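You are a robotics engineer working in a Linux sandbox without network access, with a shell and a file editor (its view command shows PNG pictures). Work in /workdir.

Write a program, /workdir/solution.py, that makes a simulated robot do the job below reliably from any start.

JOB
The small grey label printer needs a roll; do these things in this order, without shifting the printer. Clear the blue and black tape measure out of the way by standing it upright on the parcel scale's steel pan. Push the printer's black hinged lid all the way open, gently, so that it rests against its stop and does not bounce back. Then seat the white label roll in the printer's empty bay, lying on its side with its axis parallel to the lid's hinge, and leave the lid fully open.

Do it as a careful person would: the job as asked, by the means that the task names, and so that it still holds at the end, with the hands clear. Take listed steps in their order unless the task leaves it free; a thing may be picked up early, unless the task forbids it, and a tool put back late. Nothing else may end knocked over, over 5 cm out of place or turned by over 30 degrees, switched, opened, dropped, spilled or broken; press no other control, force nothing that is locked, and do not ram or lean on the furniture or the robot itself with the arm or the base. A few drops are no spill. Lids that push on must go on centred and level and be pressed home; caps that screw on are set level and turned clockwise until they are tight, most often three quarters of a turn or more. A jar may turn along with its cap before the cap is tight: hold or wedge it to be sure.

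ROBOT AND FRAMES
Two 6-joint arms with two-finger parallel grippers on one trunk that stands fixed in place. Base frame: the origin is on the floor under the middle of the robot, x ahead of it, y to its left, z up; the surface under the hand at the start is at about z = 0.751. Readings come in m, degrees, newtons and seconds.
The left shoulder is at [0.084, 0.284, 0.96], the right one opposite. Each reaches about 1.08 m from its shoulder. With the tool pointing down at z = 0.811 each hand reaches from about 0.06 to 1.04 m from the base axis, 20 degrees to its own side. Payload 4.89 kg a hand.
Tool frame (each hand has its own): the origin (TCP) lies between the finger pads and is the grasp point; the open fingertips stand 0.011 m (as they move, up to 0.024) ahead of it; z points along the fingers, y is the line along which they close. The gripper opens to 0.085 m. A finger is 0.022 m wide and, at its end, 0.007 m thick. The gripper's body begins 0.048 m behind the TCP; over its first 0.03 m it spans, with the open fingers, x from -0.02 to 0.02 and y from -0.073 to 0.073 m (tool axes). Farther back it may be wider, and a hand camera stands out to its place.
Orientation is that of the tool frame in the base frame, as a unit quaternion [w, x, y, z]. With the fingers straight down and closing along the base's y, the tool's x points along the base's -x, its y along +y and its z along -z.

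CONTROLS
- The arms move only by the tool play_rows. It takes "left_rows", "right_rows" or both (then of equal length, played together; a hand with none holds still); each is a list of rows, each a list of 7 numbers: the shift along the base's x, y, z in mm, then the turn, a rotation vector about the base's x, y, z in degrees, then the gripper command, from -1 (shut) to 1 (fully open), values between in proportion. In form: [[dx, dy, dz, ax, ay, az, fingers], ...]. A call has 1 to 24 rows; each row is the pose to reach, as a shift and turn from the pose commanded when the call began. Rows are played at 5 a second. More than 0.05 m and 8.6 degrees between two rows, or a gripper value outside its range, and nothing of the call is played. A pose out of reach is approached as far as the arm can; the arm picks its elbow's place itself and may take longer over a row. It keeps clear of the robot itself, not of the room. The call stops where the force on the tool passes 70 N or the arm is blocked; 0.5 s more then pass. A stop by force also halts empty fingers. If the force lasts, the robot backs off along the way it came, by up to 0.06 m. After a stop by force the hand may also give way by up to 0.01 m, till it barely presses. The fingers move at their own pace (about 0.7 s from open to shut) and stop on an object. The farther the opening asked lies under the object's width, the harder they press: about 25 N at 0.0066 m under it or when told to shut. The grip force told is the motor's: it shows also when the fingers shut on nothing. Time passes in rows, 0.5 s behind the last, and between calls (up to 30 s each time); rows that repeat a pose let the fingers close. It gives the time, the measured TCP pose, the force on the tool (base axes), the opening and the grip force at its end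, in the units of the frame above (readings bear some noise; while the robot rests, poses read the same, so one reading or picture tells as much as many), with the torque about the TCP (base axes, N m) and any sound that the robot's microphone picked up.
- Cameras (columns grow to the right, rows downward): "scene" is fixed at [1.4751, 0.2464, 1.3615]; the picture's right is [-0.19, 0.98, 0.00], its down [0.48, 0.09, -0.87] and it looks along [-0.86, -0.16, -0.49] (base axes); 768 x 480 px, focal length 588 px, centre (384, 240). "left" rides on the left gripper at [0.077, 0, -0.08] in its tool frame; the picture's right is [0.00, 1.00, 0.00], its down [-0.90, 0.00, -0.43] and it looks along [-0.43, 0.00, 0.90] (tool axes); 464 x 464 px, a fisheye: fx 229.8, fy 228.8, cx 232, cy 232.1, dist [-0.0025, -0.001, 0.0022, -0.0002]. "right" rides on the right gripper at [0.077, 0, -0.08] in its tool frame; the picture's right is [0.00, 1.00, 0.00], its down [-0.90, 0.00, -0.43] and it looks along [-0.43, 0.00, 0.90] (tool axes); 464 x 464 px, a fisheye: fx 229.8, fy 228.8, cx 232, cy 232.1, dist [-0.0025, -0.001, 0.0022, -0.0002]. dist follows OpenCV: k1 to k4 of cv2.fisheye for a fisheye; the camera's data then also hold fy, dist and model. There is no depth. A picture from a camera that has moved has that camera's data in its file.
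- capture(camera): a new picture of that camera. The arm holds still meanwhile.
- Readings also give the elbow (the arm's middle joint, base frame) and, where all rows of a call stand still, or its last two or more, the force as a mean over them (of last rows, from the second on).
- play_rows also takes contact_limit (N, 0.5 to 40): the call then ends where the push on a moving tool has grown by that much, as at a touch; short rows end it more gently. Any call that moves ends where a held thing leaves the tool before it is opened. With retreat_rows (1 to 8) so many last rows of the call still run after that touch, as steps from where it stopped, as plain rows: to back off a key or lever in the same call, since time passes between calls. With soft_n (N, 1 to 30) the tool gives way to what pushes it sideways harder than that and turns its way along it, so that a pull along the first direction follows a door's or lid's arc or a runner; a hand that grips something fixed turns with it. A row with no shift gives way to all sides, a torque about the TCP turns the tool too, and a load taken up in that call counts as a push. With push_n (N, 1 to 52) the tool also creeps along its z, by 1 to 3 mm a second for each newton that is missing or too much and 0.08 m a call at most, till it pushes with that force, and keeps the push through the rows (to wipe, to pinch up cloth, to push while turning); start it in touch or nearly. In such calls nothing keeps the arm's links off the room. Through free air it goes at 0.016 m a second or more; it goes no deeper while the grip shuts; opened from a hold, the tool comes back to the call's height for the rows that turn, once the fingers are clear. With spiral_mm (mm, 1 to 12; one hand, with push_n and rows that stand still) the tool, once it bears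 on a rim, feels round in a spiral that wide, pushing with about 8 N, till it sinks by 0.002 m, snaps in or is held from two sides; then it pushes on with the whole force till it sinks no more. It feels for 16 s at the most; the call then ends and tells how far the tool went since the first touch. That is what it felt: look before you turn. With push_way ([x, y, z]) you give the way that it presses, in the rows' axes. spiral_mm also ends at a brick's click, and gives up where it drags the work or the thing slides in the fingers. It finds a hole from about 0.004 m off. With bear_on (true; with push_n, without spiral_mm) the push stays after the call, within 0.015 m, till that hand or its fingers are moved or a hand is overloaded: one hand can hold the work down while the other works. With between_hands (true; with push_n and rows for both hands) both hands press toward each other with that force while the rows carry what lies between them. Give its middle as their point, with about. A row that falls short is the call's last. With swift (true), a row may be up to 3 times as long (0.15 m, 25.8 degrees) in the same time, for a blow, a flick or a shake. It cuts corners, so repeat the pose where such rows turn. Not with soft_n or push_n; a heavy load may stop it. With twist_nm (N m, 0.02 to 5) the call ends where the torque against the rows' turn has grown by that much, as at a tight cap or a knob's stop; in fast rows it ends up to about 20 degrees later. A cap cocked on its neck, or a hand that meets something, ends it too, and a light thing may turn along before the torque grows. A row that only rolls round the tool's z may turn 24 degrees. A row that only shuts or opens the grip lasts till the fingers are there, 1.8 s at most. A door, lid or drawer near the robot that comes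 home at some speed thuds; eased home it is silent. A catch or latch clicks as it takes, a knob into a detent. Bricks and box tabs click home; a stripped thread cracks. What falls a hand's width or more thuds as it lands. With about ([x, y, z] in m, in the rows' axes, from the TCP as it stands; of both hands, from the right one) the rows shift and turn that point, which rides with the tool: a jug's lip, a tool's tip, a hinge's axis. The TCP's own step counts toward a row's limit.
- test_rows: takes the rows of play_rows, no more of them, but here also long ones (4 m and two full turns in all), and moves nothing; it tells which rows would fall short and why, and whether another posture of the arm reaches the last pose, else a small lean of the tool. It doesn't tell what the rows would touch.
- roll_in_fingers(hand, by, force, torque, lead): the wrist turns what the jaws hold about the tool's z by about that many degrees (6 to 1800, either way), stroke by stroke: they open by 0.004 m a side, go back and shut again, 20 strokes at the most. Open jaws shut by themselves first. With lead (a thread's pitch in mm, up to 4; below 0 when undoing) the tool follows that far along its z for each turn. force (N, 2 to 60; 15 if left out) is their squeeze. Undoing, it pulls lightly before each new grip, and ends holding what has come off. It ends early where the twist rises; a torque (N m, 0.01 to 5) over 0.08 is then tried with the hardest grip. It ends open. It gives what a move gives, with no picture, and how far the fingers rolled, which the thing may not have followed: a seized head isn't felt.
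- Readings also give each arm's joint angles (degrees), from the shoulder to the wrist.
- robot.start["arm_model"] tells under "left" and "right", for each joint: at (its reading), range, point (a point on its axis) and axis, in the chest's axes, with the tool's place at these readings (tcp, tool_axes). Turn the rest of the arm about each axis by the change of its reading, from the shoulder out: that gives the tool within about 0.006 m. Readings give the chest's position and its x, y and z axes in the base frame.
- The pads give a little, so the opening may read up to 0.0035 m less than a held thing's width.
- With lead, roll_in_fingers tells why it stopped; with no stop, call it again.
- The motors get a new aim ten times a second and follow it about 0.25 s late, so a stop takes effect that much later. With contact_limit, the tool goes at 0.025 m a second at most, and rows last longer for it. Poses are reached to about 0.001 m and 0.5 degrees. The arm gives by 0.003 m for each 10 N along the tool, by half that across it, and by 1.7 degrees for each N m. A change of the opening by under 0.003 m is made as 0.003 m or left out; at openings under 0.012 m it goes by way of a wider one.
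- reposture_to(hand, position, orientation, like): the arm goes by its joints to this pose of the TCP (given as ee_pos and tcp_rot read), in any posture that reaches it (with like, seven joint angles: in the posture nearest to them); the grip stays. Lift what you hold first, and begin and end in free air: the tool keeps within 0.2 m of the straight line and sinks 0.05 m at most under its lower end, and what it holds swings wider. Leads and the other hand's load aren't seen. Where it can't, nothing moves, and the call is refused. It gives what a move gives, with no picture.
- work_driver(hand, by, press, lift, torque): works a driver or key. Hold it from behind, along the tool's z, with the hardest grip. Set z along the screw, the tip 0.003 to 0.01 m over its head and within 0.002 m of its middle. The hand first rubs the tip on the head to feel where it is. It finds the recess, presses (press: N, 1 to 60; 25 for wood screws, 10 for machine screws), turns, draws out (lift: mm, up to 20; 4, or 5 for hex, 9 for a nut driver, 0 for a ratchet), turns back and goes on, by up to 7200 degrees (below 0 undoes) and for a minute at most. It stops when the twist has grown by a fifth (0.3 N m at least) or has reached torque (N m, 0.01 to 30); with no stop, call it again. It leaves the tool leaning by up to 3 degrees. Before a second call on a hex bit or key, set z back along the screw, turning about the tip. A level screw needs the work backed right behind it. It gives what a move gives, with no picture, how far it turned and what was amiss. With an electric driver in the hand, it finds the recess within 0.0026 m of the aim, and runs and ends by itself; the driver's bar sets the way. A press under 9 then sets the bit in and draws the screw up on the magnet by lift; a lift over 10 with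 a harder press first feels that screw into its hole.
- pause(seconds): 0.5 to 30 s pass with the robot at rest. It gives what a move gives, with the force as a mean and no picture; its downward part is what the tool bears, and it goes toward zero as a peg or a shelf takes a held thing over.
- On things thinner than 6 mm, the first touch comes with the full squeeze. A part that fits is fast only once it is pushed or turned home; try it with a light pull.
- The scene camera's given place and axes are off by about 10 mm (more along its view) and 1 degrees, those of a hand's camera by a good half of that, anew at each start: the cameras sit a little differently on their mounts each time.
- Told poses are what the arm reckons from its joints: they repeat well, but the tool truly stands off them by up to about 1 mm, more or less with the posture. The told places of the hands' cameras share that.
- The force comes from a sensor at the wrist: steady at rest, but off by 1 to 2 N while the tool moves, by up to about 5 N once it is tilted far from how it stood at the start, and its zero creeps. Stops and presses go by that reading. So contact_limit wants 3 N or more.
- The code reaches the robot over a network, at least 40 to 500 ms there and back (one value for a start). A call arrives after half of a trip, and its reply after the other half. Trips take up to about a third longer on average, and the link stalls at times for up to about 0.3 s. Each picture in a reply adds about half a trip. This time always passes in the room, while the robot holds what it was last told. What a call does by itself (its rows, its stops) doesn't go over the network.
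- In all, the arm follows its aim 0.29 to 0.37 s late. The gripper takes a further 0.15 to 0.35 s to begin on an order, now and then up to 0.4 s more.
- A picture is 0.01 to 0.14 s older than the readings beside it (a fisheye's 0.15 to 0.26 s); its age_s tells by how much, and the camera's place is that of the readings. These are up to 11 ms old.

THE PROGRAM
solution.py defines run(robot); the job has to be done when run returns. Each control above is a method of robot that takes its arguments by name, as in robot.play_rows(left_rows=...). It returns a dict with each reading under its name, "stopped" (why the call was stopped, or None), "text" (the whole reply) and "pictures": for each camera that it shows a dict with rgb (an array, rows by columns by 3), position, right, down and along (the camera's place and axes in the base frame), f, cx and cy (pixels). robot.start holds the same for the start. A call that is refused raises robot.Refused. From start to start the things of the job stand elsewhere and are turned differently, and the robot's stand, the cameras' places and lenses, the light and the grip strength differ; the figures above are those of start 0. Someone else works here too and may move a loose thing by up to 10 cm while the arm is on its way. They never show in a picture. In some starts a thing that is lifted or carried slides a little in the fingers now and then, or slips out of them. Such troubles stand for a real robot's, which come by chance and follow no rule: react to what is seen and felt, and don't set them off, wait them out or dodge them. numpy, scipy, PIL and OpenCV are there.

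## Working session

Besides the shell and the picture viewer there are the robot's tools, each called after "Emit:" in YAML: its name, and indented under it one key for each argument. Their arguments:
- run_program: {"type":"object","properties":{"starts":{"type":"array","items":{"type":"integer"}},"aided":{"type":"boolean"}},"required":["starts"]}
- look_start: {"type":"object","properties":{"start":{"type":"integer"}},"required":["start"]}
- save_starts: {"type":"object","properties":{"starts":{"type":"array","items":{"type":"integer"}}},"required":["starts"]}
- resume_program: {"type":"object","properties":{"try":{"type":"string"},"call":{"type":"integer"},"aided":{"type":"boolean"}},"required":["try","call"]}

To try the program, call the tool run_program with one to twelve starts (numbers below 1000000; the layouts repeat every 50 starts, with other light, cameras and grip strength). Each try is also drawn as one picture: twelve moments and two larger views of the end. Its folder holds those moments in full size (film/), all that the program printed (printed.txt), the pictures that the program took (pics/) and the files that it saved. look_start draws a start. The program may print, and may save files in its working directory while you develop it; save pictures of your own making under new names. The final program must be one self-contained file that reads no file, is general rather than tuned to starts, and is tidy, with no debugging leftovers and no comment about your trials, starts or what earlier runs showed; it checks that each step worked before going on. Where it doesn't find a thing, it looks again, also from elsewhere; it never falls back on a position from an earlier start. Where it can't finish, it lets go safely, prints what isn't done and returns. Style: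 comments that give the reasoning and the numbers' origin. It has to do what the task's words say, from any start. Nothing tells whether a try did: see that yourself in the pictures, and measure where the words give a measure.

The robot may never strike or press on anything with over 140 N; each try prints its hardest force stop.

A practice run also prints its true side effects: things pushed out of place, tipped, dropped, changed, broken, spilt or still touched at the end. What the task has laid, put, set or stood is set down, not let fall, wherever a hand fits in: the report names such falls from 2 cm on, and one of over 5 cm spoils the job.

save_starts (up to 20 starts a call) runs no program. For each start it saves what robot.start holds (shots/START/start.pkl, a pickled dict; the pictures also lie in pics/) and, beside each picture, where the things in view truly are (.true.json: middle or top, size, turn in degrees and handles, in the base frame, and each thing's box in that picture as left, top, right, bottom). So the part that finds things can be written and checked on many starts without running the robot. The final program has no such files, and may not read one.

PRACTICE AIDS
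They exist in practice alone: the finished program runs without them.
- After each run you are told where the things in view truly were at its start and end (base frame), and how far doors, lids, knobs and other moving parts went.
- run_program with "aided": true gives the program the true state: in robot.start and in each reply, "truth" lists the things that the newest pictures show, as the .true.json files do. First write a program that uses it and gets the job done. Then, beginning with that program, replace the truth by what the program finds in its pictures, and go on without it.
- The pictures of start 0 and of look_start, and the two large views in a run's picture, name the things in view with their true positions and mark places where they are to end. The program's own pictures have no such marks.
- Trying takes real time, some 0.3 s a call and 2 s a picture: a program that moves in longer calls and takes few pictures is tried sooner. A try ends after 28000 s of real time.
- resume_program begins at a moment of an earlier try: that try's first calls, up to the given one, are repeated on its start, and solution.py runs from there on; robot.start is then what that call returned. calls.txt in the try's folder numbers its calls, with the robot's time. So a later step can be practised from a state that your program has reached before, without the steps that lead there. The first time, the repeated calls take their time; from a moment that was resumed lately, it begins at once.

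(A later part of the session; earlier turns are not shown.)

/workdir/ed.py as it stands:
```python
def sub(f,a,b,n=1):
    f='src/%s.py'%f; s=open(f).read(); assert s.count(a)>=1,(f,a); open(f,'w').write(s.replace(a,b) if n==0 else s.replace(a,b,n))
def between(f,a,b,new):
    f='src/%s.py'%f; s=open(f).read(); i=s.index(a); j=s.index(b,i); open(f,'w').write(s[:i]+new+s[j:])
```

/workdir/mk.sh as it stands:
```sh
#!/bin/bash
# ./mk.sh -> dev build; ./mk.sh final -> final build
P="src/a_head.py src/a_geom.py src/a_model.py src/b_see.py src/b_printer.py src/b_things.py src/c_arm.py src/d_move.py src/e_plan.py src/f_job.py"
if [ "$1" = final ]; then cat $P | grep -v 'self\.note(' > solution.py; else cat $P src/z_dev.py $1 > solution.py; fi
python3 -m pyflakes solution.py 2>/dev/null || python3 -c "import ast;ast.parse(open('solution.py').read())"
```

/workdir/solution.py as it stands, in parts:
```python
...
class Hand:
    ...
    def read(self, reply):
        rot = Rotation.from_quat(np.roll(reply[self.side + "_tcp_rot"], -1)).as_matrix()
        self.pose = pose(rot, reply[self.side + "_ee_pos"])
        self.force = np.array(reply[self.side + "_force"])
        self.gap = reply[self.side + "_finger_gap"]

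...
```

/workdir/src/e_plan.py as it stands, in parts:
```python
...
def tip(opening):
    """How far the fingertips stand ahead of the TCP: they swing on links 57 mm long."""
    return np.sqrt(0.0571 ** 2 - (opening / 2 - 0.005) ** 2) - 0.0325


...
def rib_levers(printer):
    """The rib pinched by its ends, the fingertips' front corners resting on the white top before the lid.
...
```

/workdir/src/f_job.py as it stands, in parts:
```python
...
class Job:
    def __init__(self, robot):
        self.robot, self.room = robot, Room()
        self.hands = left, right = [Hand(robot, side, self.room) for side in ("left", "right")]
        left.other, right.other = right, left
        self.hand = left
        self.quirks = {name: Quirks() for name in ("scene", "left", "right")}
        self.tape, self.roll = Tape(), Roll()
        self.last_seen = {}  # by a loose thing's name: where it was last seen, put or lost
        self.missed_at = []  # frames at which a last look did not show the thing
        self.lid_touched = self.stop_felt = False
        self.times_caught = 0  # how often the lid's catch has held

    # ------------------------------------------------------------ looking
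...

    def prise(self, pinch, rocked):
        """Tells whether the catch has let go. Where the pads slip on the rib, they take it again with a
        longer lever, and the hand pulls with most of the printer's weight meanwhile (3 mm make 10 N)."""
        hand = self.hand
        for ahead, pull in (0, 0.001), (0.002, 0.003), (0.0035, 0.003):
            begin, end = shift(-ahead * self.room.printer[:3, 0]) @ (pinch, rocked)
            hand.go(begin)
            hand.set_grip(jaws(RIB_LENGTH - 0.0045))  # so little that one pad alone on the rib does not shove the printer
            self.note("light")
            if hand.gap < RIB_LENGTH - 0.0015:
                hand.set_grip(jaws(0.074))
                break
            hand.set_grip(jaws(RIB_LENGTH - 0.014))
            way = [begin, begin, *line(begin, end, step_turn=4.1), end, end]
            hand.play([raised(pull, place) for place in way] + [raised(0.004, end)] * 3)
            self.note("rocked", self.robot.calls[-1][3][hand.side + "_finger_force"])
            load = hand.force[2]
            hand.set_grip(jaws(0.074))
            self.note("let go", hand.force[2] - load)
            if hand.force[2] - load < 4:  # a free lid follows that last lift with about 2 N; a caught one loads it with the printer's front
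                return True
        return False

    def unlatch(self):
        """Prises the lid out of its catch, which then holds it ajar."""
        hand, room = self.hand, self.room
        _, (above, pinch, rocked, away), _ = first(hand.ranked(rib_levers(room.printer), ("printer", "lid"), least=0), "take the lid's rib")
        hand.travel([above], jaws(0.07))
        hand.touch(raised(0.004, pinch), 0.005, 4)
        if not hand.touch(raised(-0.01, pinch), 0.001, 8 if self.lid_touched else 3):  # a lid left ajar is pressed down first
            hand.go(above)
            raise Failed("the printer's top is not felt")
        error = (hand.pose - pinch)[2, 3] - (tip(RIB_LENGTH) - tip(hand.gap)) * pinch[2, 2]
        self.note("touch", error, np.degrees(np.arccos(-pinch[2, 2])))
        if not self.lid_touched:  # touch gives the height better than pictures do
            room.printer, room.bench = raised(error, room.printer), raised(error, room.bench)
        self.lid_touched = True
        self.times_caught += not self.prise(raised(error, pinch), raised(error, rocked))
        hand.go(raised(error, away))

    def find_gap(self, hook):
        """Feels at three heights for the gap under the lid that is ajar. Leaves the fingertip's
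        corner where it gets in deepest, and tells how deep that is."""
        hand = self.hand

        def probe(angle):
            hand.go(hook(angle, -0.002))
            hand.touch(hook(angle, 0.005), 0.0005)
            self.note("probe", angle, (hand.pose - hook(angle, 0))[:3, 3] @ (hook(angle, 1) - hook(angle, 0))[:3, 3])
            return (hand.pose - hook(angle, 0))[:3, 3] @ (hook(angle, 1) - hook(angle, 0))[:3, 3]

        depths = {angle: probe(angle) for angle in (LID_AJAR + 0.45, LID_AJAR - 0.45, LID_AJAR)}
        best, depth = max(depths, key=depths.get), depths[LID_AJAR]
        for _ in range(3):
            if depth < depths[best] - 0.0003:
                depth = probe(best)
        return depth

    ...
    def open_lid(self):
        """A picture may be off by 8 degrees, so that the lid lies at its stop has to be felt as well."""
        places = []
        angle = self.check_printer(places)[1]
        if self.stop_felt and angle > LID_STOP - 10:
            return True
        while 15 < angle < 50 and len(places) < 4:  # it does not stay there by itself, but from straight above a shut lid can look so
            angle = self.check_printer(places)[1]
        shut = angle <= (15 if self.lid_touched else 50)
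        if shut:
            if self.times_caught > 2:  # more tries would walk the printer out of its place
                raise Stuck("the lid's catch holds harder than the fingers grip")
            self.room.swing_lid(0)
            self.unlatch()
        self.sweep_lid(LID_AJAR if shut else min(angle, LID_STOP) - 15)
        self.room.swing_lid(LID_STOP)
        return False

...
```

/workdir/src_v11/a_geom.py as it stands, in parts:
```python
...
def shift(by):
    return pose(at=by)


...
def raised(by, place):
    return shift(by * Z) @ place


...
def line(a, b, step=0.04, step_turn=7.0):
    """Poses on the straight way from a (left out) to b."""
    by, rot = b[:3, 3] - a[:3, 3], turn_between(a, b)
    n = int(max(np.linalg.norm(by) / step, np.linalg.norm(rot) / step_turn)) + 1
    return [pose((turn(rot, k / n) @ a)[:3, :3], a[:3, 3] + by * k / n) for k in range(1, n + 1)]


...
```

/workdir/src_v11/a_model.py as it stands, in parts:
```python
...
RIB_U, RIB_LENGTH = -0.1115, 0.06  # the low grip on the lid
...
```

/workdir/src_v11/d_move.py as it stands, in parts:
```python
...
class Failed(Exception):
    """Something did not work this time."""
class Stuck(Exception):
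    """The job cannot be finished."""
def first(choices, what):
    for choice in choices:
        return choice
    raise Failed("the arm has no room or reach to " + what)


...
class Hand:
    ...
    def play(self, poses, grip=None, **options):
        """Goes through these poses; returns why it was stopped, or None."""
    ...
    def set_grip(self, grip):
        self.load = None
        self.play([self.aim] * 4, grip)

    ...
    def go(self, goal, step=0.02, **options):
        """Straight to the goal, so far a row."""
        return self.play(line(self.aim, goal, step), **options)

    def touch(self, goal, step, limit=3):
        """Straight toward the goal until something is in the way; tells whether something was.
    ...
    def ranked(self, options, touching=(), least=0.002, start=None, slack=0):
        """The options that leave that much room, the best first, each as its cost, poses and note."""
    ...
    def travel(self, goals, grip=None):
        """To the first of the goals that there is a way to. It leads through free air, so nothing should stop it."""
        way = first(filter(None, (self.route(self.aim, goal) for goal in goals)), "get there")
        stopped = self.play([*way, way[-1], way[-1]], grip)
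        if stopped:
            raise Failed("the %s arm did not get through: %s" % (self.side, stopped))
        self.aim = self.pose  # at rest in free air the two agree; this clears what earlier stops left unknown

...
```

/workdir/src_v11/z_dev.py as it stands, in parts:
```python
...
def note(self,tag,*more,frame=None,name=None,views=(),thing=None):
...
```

```bash
cd /workdir; cat > e_tmp.py <<'E'
from ed import *
between('f_job','    def prise(','    def find_gap(','''    def prise(self, pinch, rocked):
        """One try; tells whether the catch has let go. Once the pads have slipped on the rib, they take it
        with a longer lever, and the hand pulls with most of the printer's weight meanwhile (3 mm make 10 N)."""
        hand = self.hand
        ahead, pull = ((0.001, 0.002, 0.0035)[self.prisings % 3], 0.003) if self.prisings else (0, 0.001)
        self.prisings += 1
        begin, end = shift(-ahead * self.room.printer[:3, 0]) @ (pinch, rocked)
        hand.go(begin)
        hand.set_grip(jaws(RIB_LENGTH - 0.0045))  # so little that one pad alone on the rib does not shove the printer
        self.note("light")
        held = hand.gap > RIB_LENGTH - 0.0015
        if held:
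            hand.set_grip(jaws(RIB_LENGTH - 0.014))
            way = [begin, begin, *line(begin, end, step_turn=4.1), end, end]
            hand.play([raised(pull, place) for place in way] + [raised(0.004, end)] * 3)
            self.note("rocked", self.robot.calls[-1][3][hand.side + "_finger_force"])
        load = hand.force[2]
        hand.set_grip(jaws(0.074))
        self.note("let go", hand.force[2] - load)
        # A free lid follows that last lift with about 2 N; a caught one loads it with the printer's front.
        return held and hand.force[2] - load < 4

    def unlatch(self):
        """Prises the lid out of its catch, which then holds it ajar."""
        hand, room = self.hand, self.room
        if self.prisings >= PRISINGS:
            raise Stuck("the lid does not come out of its catch")
        _, (above, pinch, rocked, away), _ = first(hand.ranked(rib_levers(room.printer), ("printer", "lid"), least=0), "take the lid's rib")
        hand.travel([above], jaws(0.07))
        if self.prisings:  # a lid left ajar is pressed down first
            hand.touch(raised(-0.01, pinch), 0.002, 8)
            hand.go(above)
        hand.touch(raised(0.004, pinch), 0.005, 4)
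        if not hand.touch(raised(-0.012, pinch), 0.001):
            hand.go(above)
            raise Failed("the printer's top is not felt")
        error = (hand.pose - pinch)[2, 3] - (tip(RIB_LENGTH) - tip(hand.gap)) * pinch[2, 2]
        self.note("touch", error, np.degrees(np.arccos(-pinch[2, 2])))
        if not self.prisings:  # touch gives the height better than pictures do
            room.printer, room.bench = raised(error, room.printer), raised(error, room.bench)
        for _ in range(3):
            if self.prise(raised(error, pinch), raised(error, rocked)):
                break
        hand.go(raised(error, away))

''')
sub('f_job','''        self.lid_touched = self.stop_felt = False
        self.times_caught = 0  # how often the lid's catch has held
''','''        self.prisings, self.stop_felt = 0, False
''')
sub('f_job','''            if self.times_caught > 2:  # more tries would walk the printer out of its place
                raise Stuck("the lid's catch holds harder than the fingers grip")
''','')
sub('f_job','15 if self.lid_touched else 50','15 if self.prisings else 50')
sub('f_job','TOUR = ','PRISINGS = 10  # tries at the lid\'s catch; more would walk the printer out of its place\nTOUR = ')
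E
python3 e_tmp.py; grep -n lid_touched src/[a-fz]*.py; cat > src/x16.py <<'E'

_jaws=jaws; _prise=Job.prise; WEAK=[0]
def jaws(w): return _jaws(0.0575 if 0.04<w<0.058 and WEAK[0] else w)
def prise(self,*a):
    WEAK[0]=self.prisings<3
    if WEAK[0]: a=a[0],line(*a)[0]
    return _prise(self,*a)
Job.prise=prise
E
./mk.sh src/x16.py; awk 'length>140' src/[a-f]*.py
```

```text
(no output)
```

Emit:
run_program:
  starts: [2005,104,77]
  aided: true

```text
start 2005: the program ran to its end; ended at 510 s after 197 calls; force stops 0; side effects: none; picture: runs/072_start2005/film.png
truly, at the start (base frame, m): tape measure middle [0.923, 0.067, 0.906], turned -97.0 degrees; scale platter top [0.804, -0.329, 0.81], turned -100.0 degrees; printer lid middle [0.921, 0.067, 0.867], turned to -0.0 degrees (shut 0.0, open 100.0); label roll middle [0.341, -0.079, 0.789], turned -104.0 degrees; bench lamp switch middle [0.579, 0.347, 1.142], turned to 8.0 degrees (shut -8.0, open 8.0); daylight lamp box middle [0.516, -0.429, 0.862], turned -97.0 degrees; tare button middle [0.632, -0.362, 0.797], slid to -0.0 (shut 0.0, open 0.003); print button middle [0.814, 0.125, 0.876], slid to -0.0 (shut 0.0, open 0.003); short carton flap middle [0.759, -0.514, 1.046], turned to 120.0 degrees (shut 0.0, open 120.0); cleaning rag middle [0.441, 0.246, 0.75], its own corners [[0.308, 0.308, 0.749], [0.309, 0.305, 0.751], [0.568, 0.309, 0.751], [0.569, 0.311, 0.75]], 52% lying open; printer switch middle [0.804, 0.036, 0.876], turned to -8.0 degrees (shut -8.0, open 8.0); scale switch middle [0.621, -0.426, 0.797], turned to 8.0 degrees (shut -8.0, open 8.0)
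truly, at the end (base frame, m): tape measure middle [0.759, -0.268, 0.843], turned 142.0 degrees; scale platter top [0.804, -0.329, 0.81], turned -100.0 degrees; printer lid middle [0.995, 0.062, 0.927], turned to 100.0 degrees (shut 0.0, open 100.0); label roll middle [0.918, 0.073, 0.808], turned -96.0 degrees; bench lamp switch middle [0.579, 0.347, 1.142], turned to 8.0 degrees (shut -8.0, open 8.0); long carton flap middle [0.581, -0.759, 1.051], turned to 120.0 degrees (shut 0.0, open 120.0); short carton flap middle [0.759, -0.514, 1.046], turned to 120.0 degrees (shut 0.0, open 120.0); daylight lamp box middle [0.499, -0.563, 0.862], turned -92.0 degrees; daylight lamp box middle [0.516, -0.429, 0.862], turned -97.0 degrees; daylight lamp box middle [0.486, -0.697, 0.862], turned -101.0 degrees
truly, parts that move: printer lid turns from 0 (shut) to 100 (open) degrees: -0 at the start, -0 to 100 on the way, 100 at the end; bench lamp switch turns from -8 (shut) to 8 (open) degrees: 8 at the start, 8 to 8 on the way, 8 at the end; tare button slides from 0 (shut) to 3 (open) mm: -0 at the start, -0 to -0 on the way, -0 at the end; print button slides from 0 (shut) to 3 (open) mm: -0 at the start, -0 to -0 on the way, -0 at the end; short carton flap turns from 0 (shut) to 120 (open) degrees: 120 at the start, 120 to 120 on the way, 120 at the end; printer switch turns from -8 (shut) to 8 (open) degrees: -8 at the start, -8 to -8 on the way, -8 at the end; scale switch turns from -8 (shut) to 8 (open) degrees: 8 at the start, 8 to 8 on the way, 8 at the end; long carton flap turns from 0 (shut) to 120 (open) degrees: 120 at the start, 120 to 120 on the way, 120 at the end

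start 104: the program ran to its end; ended at 372 s after 128 calls; force stops 0; side effects: none; picture: runs/072_start104/film.png
truly, at the start (base frame, m): tape measure middle [0.944, 0.177, 0.916], turned -85.0 degrees; scale platter top [0.877, -0.225, 0.819], turned 3.0 degrees; printer lid middle [0.942, 0.177, 0.877], turned to -0.0 degrees (shut 0.0, open 100.0); label roll middle [0.51, -0.106, 0.798], turned -164.0 degrees; bench lamp switch middle [0.551, 0.383, 1.152], turned to 8.0 degrees (shut -8.0, open 8.0); daylight lamp box middle [0.644, -0.39, 0.871], turned -85.0 degrees; cleaning rag middle [0.436, 0.256, 0.76], its own corners [[0.293, 0.291, 0.759], [0.295, 0.288, 0.761], [0.548, 0.344, 0.761], [0.548, 0.346, 0.759]], 52% lying open; print button middle [0.826, 0.212, 0.885], slid to -0.0 (shut 0.0, open 0.003)
truly, at the end (base frame, m): tape measure middle [0.819, -0.187, 0.853], turned 126.0 degrees; scale platter top [0.877, -0.225, 0.819], turned 3.0 degrees; printer lid middle [1.015, 0.183, 0.937], turned to 100.0 degrees (shut 0.0, open 100.0); label roll middle [0.938, 0.18, 0.817], turned -85.0 degrees; daylight lamp box middle [0.653, -0.524, 0.871], turned -80.0 degrees; long carton flap middle [0.773, -0.7, 1.06], turned to 120.0 degrees (shut 0.0, open 120.0); daylight lamp box middle [0.644, -0.39, 0.871], turned -85.0 degrees
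truly, parts that move: printer lid turns from 0 (shut) to 100 (open) degrees: -0 at the start, -0 to 100 on the way, 100 at the end; bench lamp switch turns from -8 (shut) to 8 (open) degrees: 8 at the start, 8 to 8 on the way, 8 at the end; print button slides from 0 (shut) to 3 (open) mm: -0 at the start, -0 to -0 on the way, -0 at the end; long carton flap turns from 0 (shut) to 120 (open) degrees: 120 at the start, -0.2 to 120 on the way, 120 at the end; printer switch turns from -8 (shut) to 8 (open) degrees: -8 at the start, -8 to -8 on the way, -8 at the end; long carton flap turns from 0 (shut) to 120 (open) degrees: -0.2 at the start, -0.2 to -0.2 on the way, -0.2 at the end; long carton flap turns from 0 (shut) to 120 (open) degrees: 120 at the start, 120 to 120 on the way, 120 at the end; short carton flap turns from 0 (shut) to 120 (open) degrees: 120 at the start, 120 to 120 on the way, 120 at the end

start 77: the program ran to its end; ended at 632 s after 238 calls; force stops 0; side effects: none; picture: runs/072_start77/film.png
truly, at the start (base frame, m): tape measure middle [0.851, 0.139, 0.915], turned -91.0 degrees; scale platter top [0.702, -0.11, 0.819], turned 2.0 degrees; printer lid middle [0.849, 0.139, 0.876], turned to -0.0 degrees (shut 0.0, open 100.0); label roll middle [0.476, 0.118, 0.798], turned -127.0 degrees; bench lamp switch middle [0.482, 0.385, 1.151], turned to 8.0 degrees (shut -8.0, open 8.0); daylight lamp box middle [0.493, -0.393, 0.871], turned -91.0 degrees; short carton flap middle [0.743, -0.454, 1.055], turned to 120.0 degrees (shut 0.0, open 120.0); parcel scale middle [0.703, -0.14, 0.79], turned 2.0 degrees; print button middle [0.737, 0.187, 0.885], slid to -0.0 (shut 0.0, open 0.003); printer switch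 middle [0.735, 0.097, 0.885], turned to -8.0 degrees (shut -8.0, open 8.0); tare button middle [0.77, -0.272, 0.806], slid to -0.0 (shut 0.0, open 0.003); cleaning rag middle [0.354, 0.272, 0.759], its own corners [[0.216, 0.322, 0.758], [0.217, 0.318, 0.76], [0.475, 0.347, 0.76], [0.476, 0.349, 0.759]], 52% lying open
truly, at the end (base frame, m): tape measure middle [0.702, -0.109, 0.852], turned -118.0 degrees; scale platter top [0.702, -0.11, 0.819], turned 2.0 degrees; printer lid middle [0.923, 0.14, 0.936], turned to 100.0 degrees (shut 0.0, open 100.0); label roll middle [0.846, 0.145, 0.817], turned -91.0 degrees; long carton flap middle [0.588, -0.715, 1.06], turned to 120.0 degrees (shut 0.0, open 120.0); short carton flap middle [0.743, -0.454, 1.055], turned to 120.0 degrees (shut 0.0, open 120.0); daylight lamp box middle [0.488, -0.528, 0.871], turned -86.0 degrees; daylight lamp box middle [0.493, -0.393, 0.871], turned -91.0 degrees; daylight lamp box middle [0.488, -0.663, 0.871], turned -95.0 degrees; daylight lamp box middle [0.684, -0.526, 0.882], turned -1.0 degrees
truly, parts that move: printer lid turns from 0 (shut) to 100 (open) degrees: -0 at the start, -0 to 100 on the way, 100 at the end; bench lamp switch turns from -8 (shut) to 8 (open) degrees: 8 at the start, 8 to 8 on the way, 8 at the end; short carton flap turns from 0 (shut) to 120 (open) degrees: 120 at the start, 120 to 120 on the way, 120 at the end; print button slides from 0 (shut) to 3 (open) mm: -0 at the start, -0 to -0 on the way, -0 at the end; printer switch turns from -8 (shut) to 8 (open) degrees: -8 at the start, -8 to -8 on the way, -8 at the end; tare button slides from 0 (shut) to 3 (open) mm: -0 at the start, -0 to -0 on the way, -0 at the end; long carton flap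 turns from 0 (shut) to 120 (open) degrees: 120 at the start, 120 to 120 on the way, 120 at the end; scale switch turns from -8 (shut) to 8 (open) degrees: 8 at the start, 8 to 8 on the way, 8 at the end
```

```bash
cd /workdir; python3 brief.py 072; grep -H ' rocked \| light \| touch \| end ' runs/072*/notes.txt | cut -c10-150; cat runs/072*/printed.txt
```

```text
77 down-0 tilt16 ajar-0.0/10.0N #58DROP ajar-0.0/-1.0N p0.5 p0.8 p0.3 p0.3 p0.3 p0.5 in0.5 stop103.5 tilt16 #117DROP ajar-0.0/0.8N p0.3 p0.5 p0.5 in0.5 stop103.5 tilt16 ajar2.6/2.3N p2.3
104 down8 tilt27 ajar2.5/0.2N p1.1 p1.6 p1.9 in1.9 stop99.5 seat1 bay[0.32 0.86 0.53] END 372s  100 0 [0 0 0 ] [0 0 0 ] 
2005 down5 tilt12 ajar-0.0/5.0N ajar-0.0/4.1N ajar-0.0/5.2N p0.3 p0.3 p0.5 in0.5 stop103.5 tilt12 ajar2.6/0.5N p4.1 p3.7 p3.3 p2.7 p3.3 p4.4 in4.4 stop101.0 seat1 bay[0.73 0.23 0.51] END 510s  100 0 [1 3 0 ] [0 0 0 ] 
start104/notes.txt:#52 160s touch lid -0.0 [0. 0. 0.] [0. 0. 0.] F [0.1 0.5 1.6] gap 0.0699 0.0007 27.2579
start104/notes.txt:#54 163s light lid -0.0 [0. 0. 0.] [0. 0. 0.] F [0.  1.2 3.2] gap 0.06
start104/notes.txt:#56 167s rocked lid 3.1 [0. 0. 0.] [0. 0. 0.] F [ 2.5 -0.   0.3] gap 0.06 17.6
start104/notes.txt:#128 372s end lid 100.0 [0. 0. 0.] [0. 0. 0.] F [-0.4 -0.6 -0.5] gap 0.0832
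start2005/notes.txt:#49 154s touch lid -0.0 [0. 0. 0.] [0. 0. 0.] F [-0.6  0.2  1. ] gap 0.07 0.0006 12.3
start2005/notes.txt:#51 161s light lid -0.0 [0. 0. 0.] [0. 0. 0.] F [-1.  -1.9 -0.1] gap 0.0603
start2005/notes.txt:#53 165s rocked lid 0.0 [0. 0. 0.] [0. 0. 0.] F [-1.  -0.5 -5.1] gap 0.0603 5.0
start2005/notes.txt:#56 175s light lid -0.0 [0. 0. 0.] [0. 0. 0.] F [ 0.2 -3.5  0.4] gap 0.0603
start2005/notes.txt:#58 181s rocked lid 0.1 [0. 0. 0.] [0. 0. 0.] F [-1.8 -1.2 -4. ] gap 0.0603 20.8
start2005/notes.txt:#61 191s light lid -0.0 [0. 0. 0.] [0. 0. 0.] F [ 0.1 -2.6  0.7] gap 0.0603
start2005/notes.txt:#63 196s rocked lid 0.0 [0. 0. 0.] [0. 0. 0.] F [-0.8 -0.7 -4.9] gap 0.0603 4.9
start2005/notes.txt:#109 286s touch lid -0.0 [0. 0. 0.] [0. 0. 0.] F [-1.3  0.9  1.6] gap 0.07 0.0003 12.3
start2005/notes.txt:#111 290s light lid -0.0 [0. 0. 0.] [0. 0. 0.] F [-0.4 -2.3  0.6] gap 0.0603
start2005/notes.txt:#113 294s rocked lid 3.6 [0. 3. 0.] [0. 0. 0.] F [ 1.4  1.  -0.4] gap 0.0603 21.1
start2005/notes.txt:#197 510s end lid 100.0 [1. 3. 0.] [0. 0. 0.] F [-0.4 -0.  -0.4] gap 0.0844
start77/notes.txt:#49 166s touch lid -0.0 [0. 0. 0.] [0. 0. 0.] F [-0.   0.1  0.2] gap 0.0704 0.0003 16.4761
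start77/notes.txt:#51 174s light lid -0.0 [0. 0. 0.] [0. 0. 0.] F [-0.   1.5 -0.7] gap 0.0605
start77/notes.txt:#53 178s rocked lid 0.1 [0. 0. 0.] [0. 0. 0.] F [ -0.    0.6 -10.6] gap 0.0605 20.6
start77/notes.txt:#56 189s light lid -0.0 [0. 0. 0.] [0. 0. 0.] F [-0.8  0.8 -0.8] gap 0.0605
start77/notes.txt:#58 193s rocked lid -0.0 [0. 0. 0.] [0. 0. 0.] F [ 0.4 -1.2 -0.2] gap 0.0583 0.7
start77/notes.txt:#113 310s touch lid -0.0 [0. 0. 0.] [0. 0. 0.] F [-0.8  0.5  0.6] gap 0.0704 0.0002 16.4761
start77/notes.txt:#115 318s light lid -0.0 [0. 0. 0.] [0. 0. 0.] F [-0.6  1.  -1. ] gap 0.0605
start77/notes.txt:#117 322s rocked lid 0.0 [0. 0. 0.] [1. 0. 0.] F [-1.  -2.1 -1.8] gap 0.0581 1.1
start77/notes.txt:#163 422s touch lid -0.0 [0. 0. 0.] [1. 0. 0.] F [-0.6  0.3  0. ] gap 0.0704 0.0001 16.4761
start77/notes.txt:#165 426s light lid -0.0 [0. 0. 0.] [1. 0. 0.] F [-0.2 -0.1 -0.6] gap 0.0605
start77/notes.txt:#167 431s rocked lid 4.1 [1. 2. 0.] [0. 0. 0.] F [ 1.   4.  -3.2] gap 0.0605 20.3
start77/notes.txt:#238 632s end lid 100.0 [1. 2. 0.] [0. 0. 0.] F [-0.1  0.1  0. ] gap 0.0845
```

```bash
cd /workdir; cat > e_tmp.py <<'E'
from ed import *
sub('f_job','            hand.play([raised(pull, place) for place in way]','            held = not hand.play([raised(pull, place) for place in way]')
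E
python3 e_tmp.py; ./mk.sh final; awk 'length>140' solution.py; cp solution.py final_v4.py; cp -r src src_v12; wc -l solution.py; grep -n 'note(\|truth\|pickle\|open(' solution.py
cat > judge.py <<'E'
import sys,glob
for d in sorted(glob.glob('runs/%s_*'%sys.argv[1]),key=lambda d:int(d.split('start')[1])):
    print(d,'printed:',repr(open(d+'/printed.txt').read()[:200]))
E
```

```text
1509 solution.py
```

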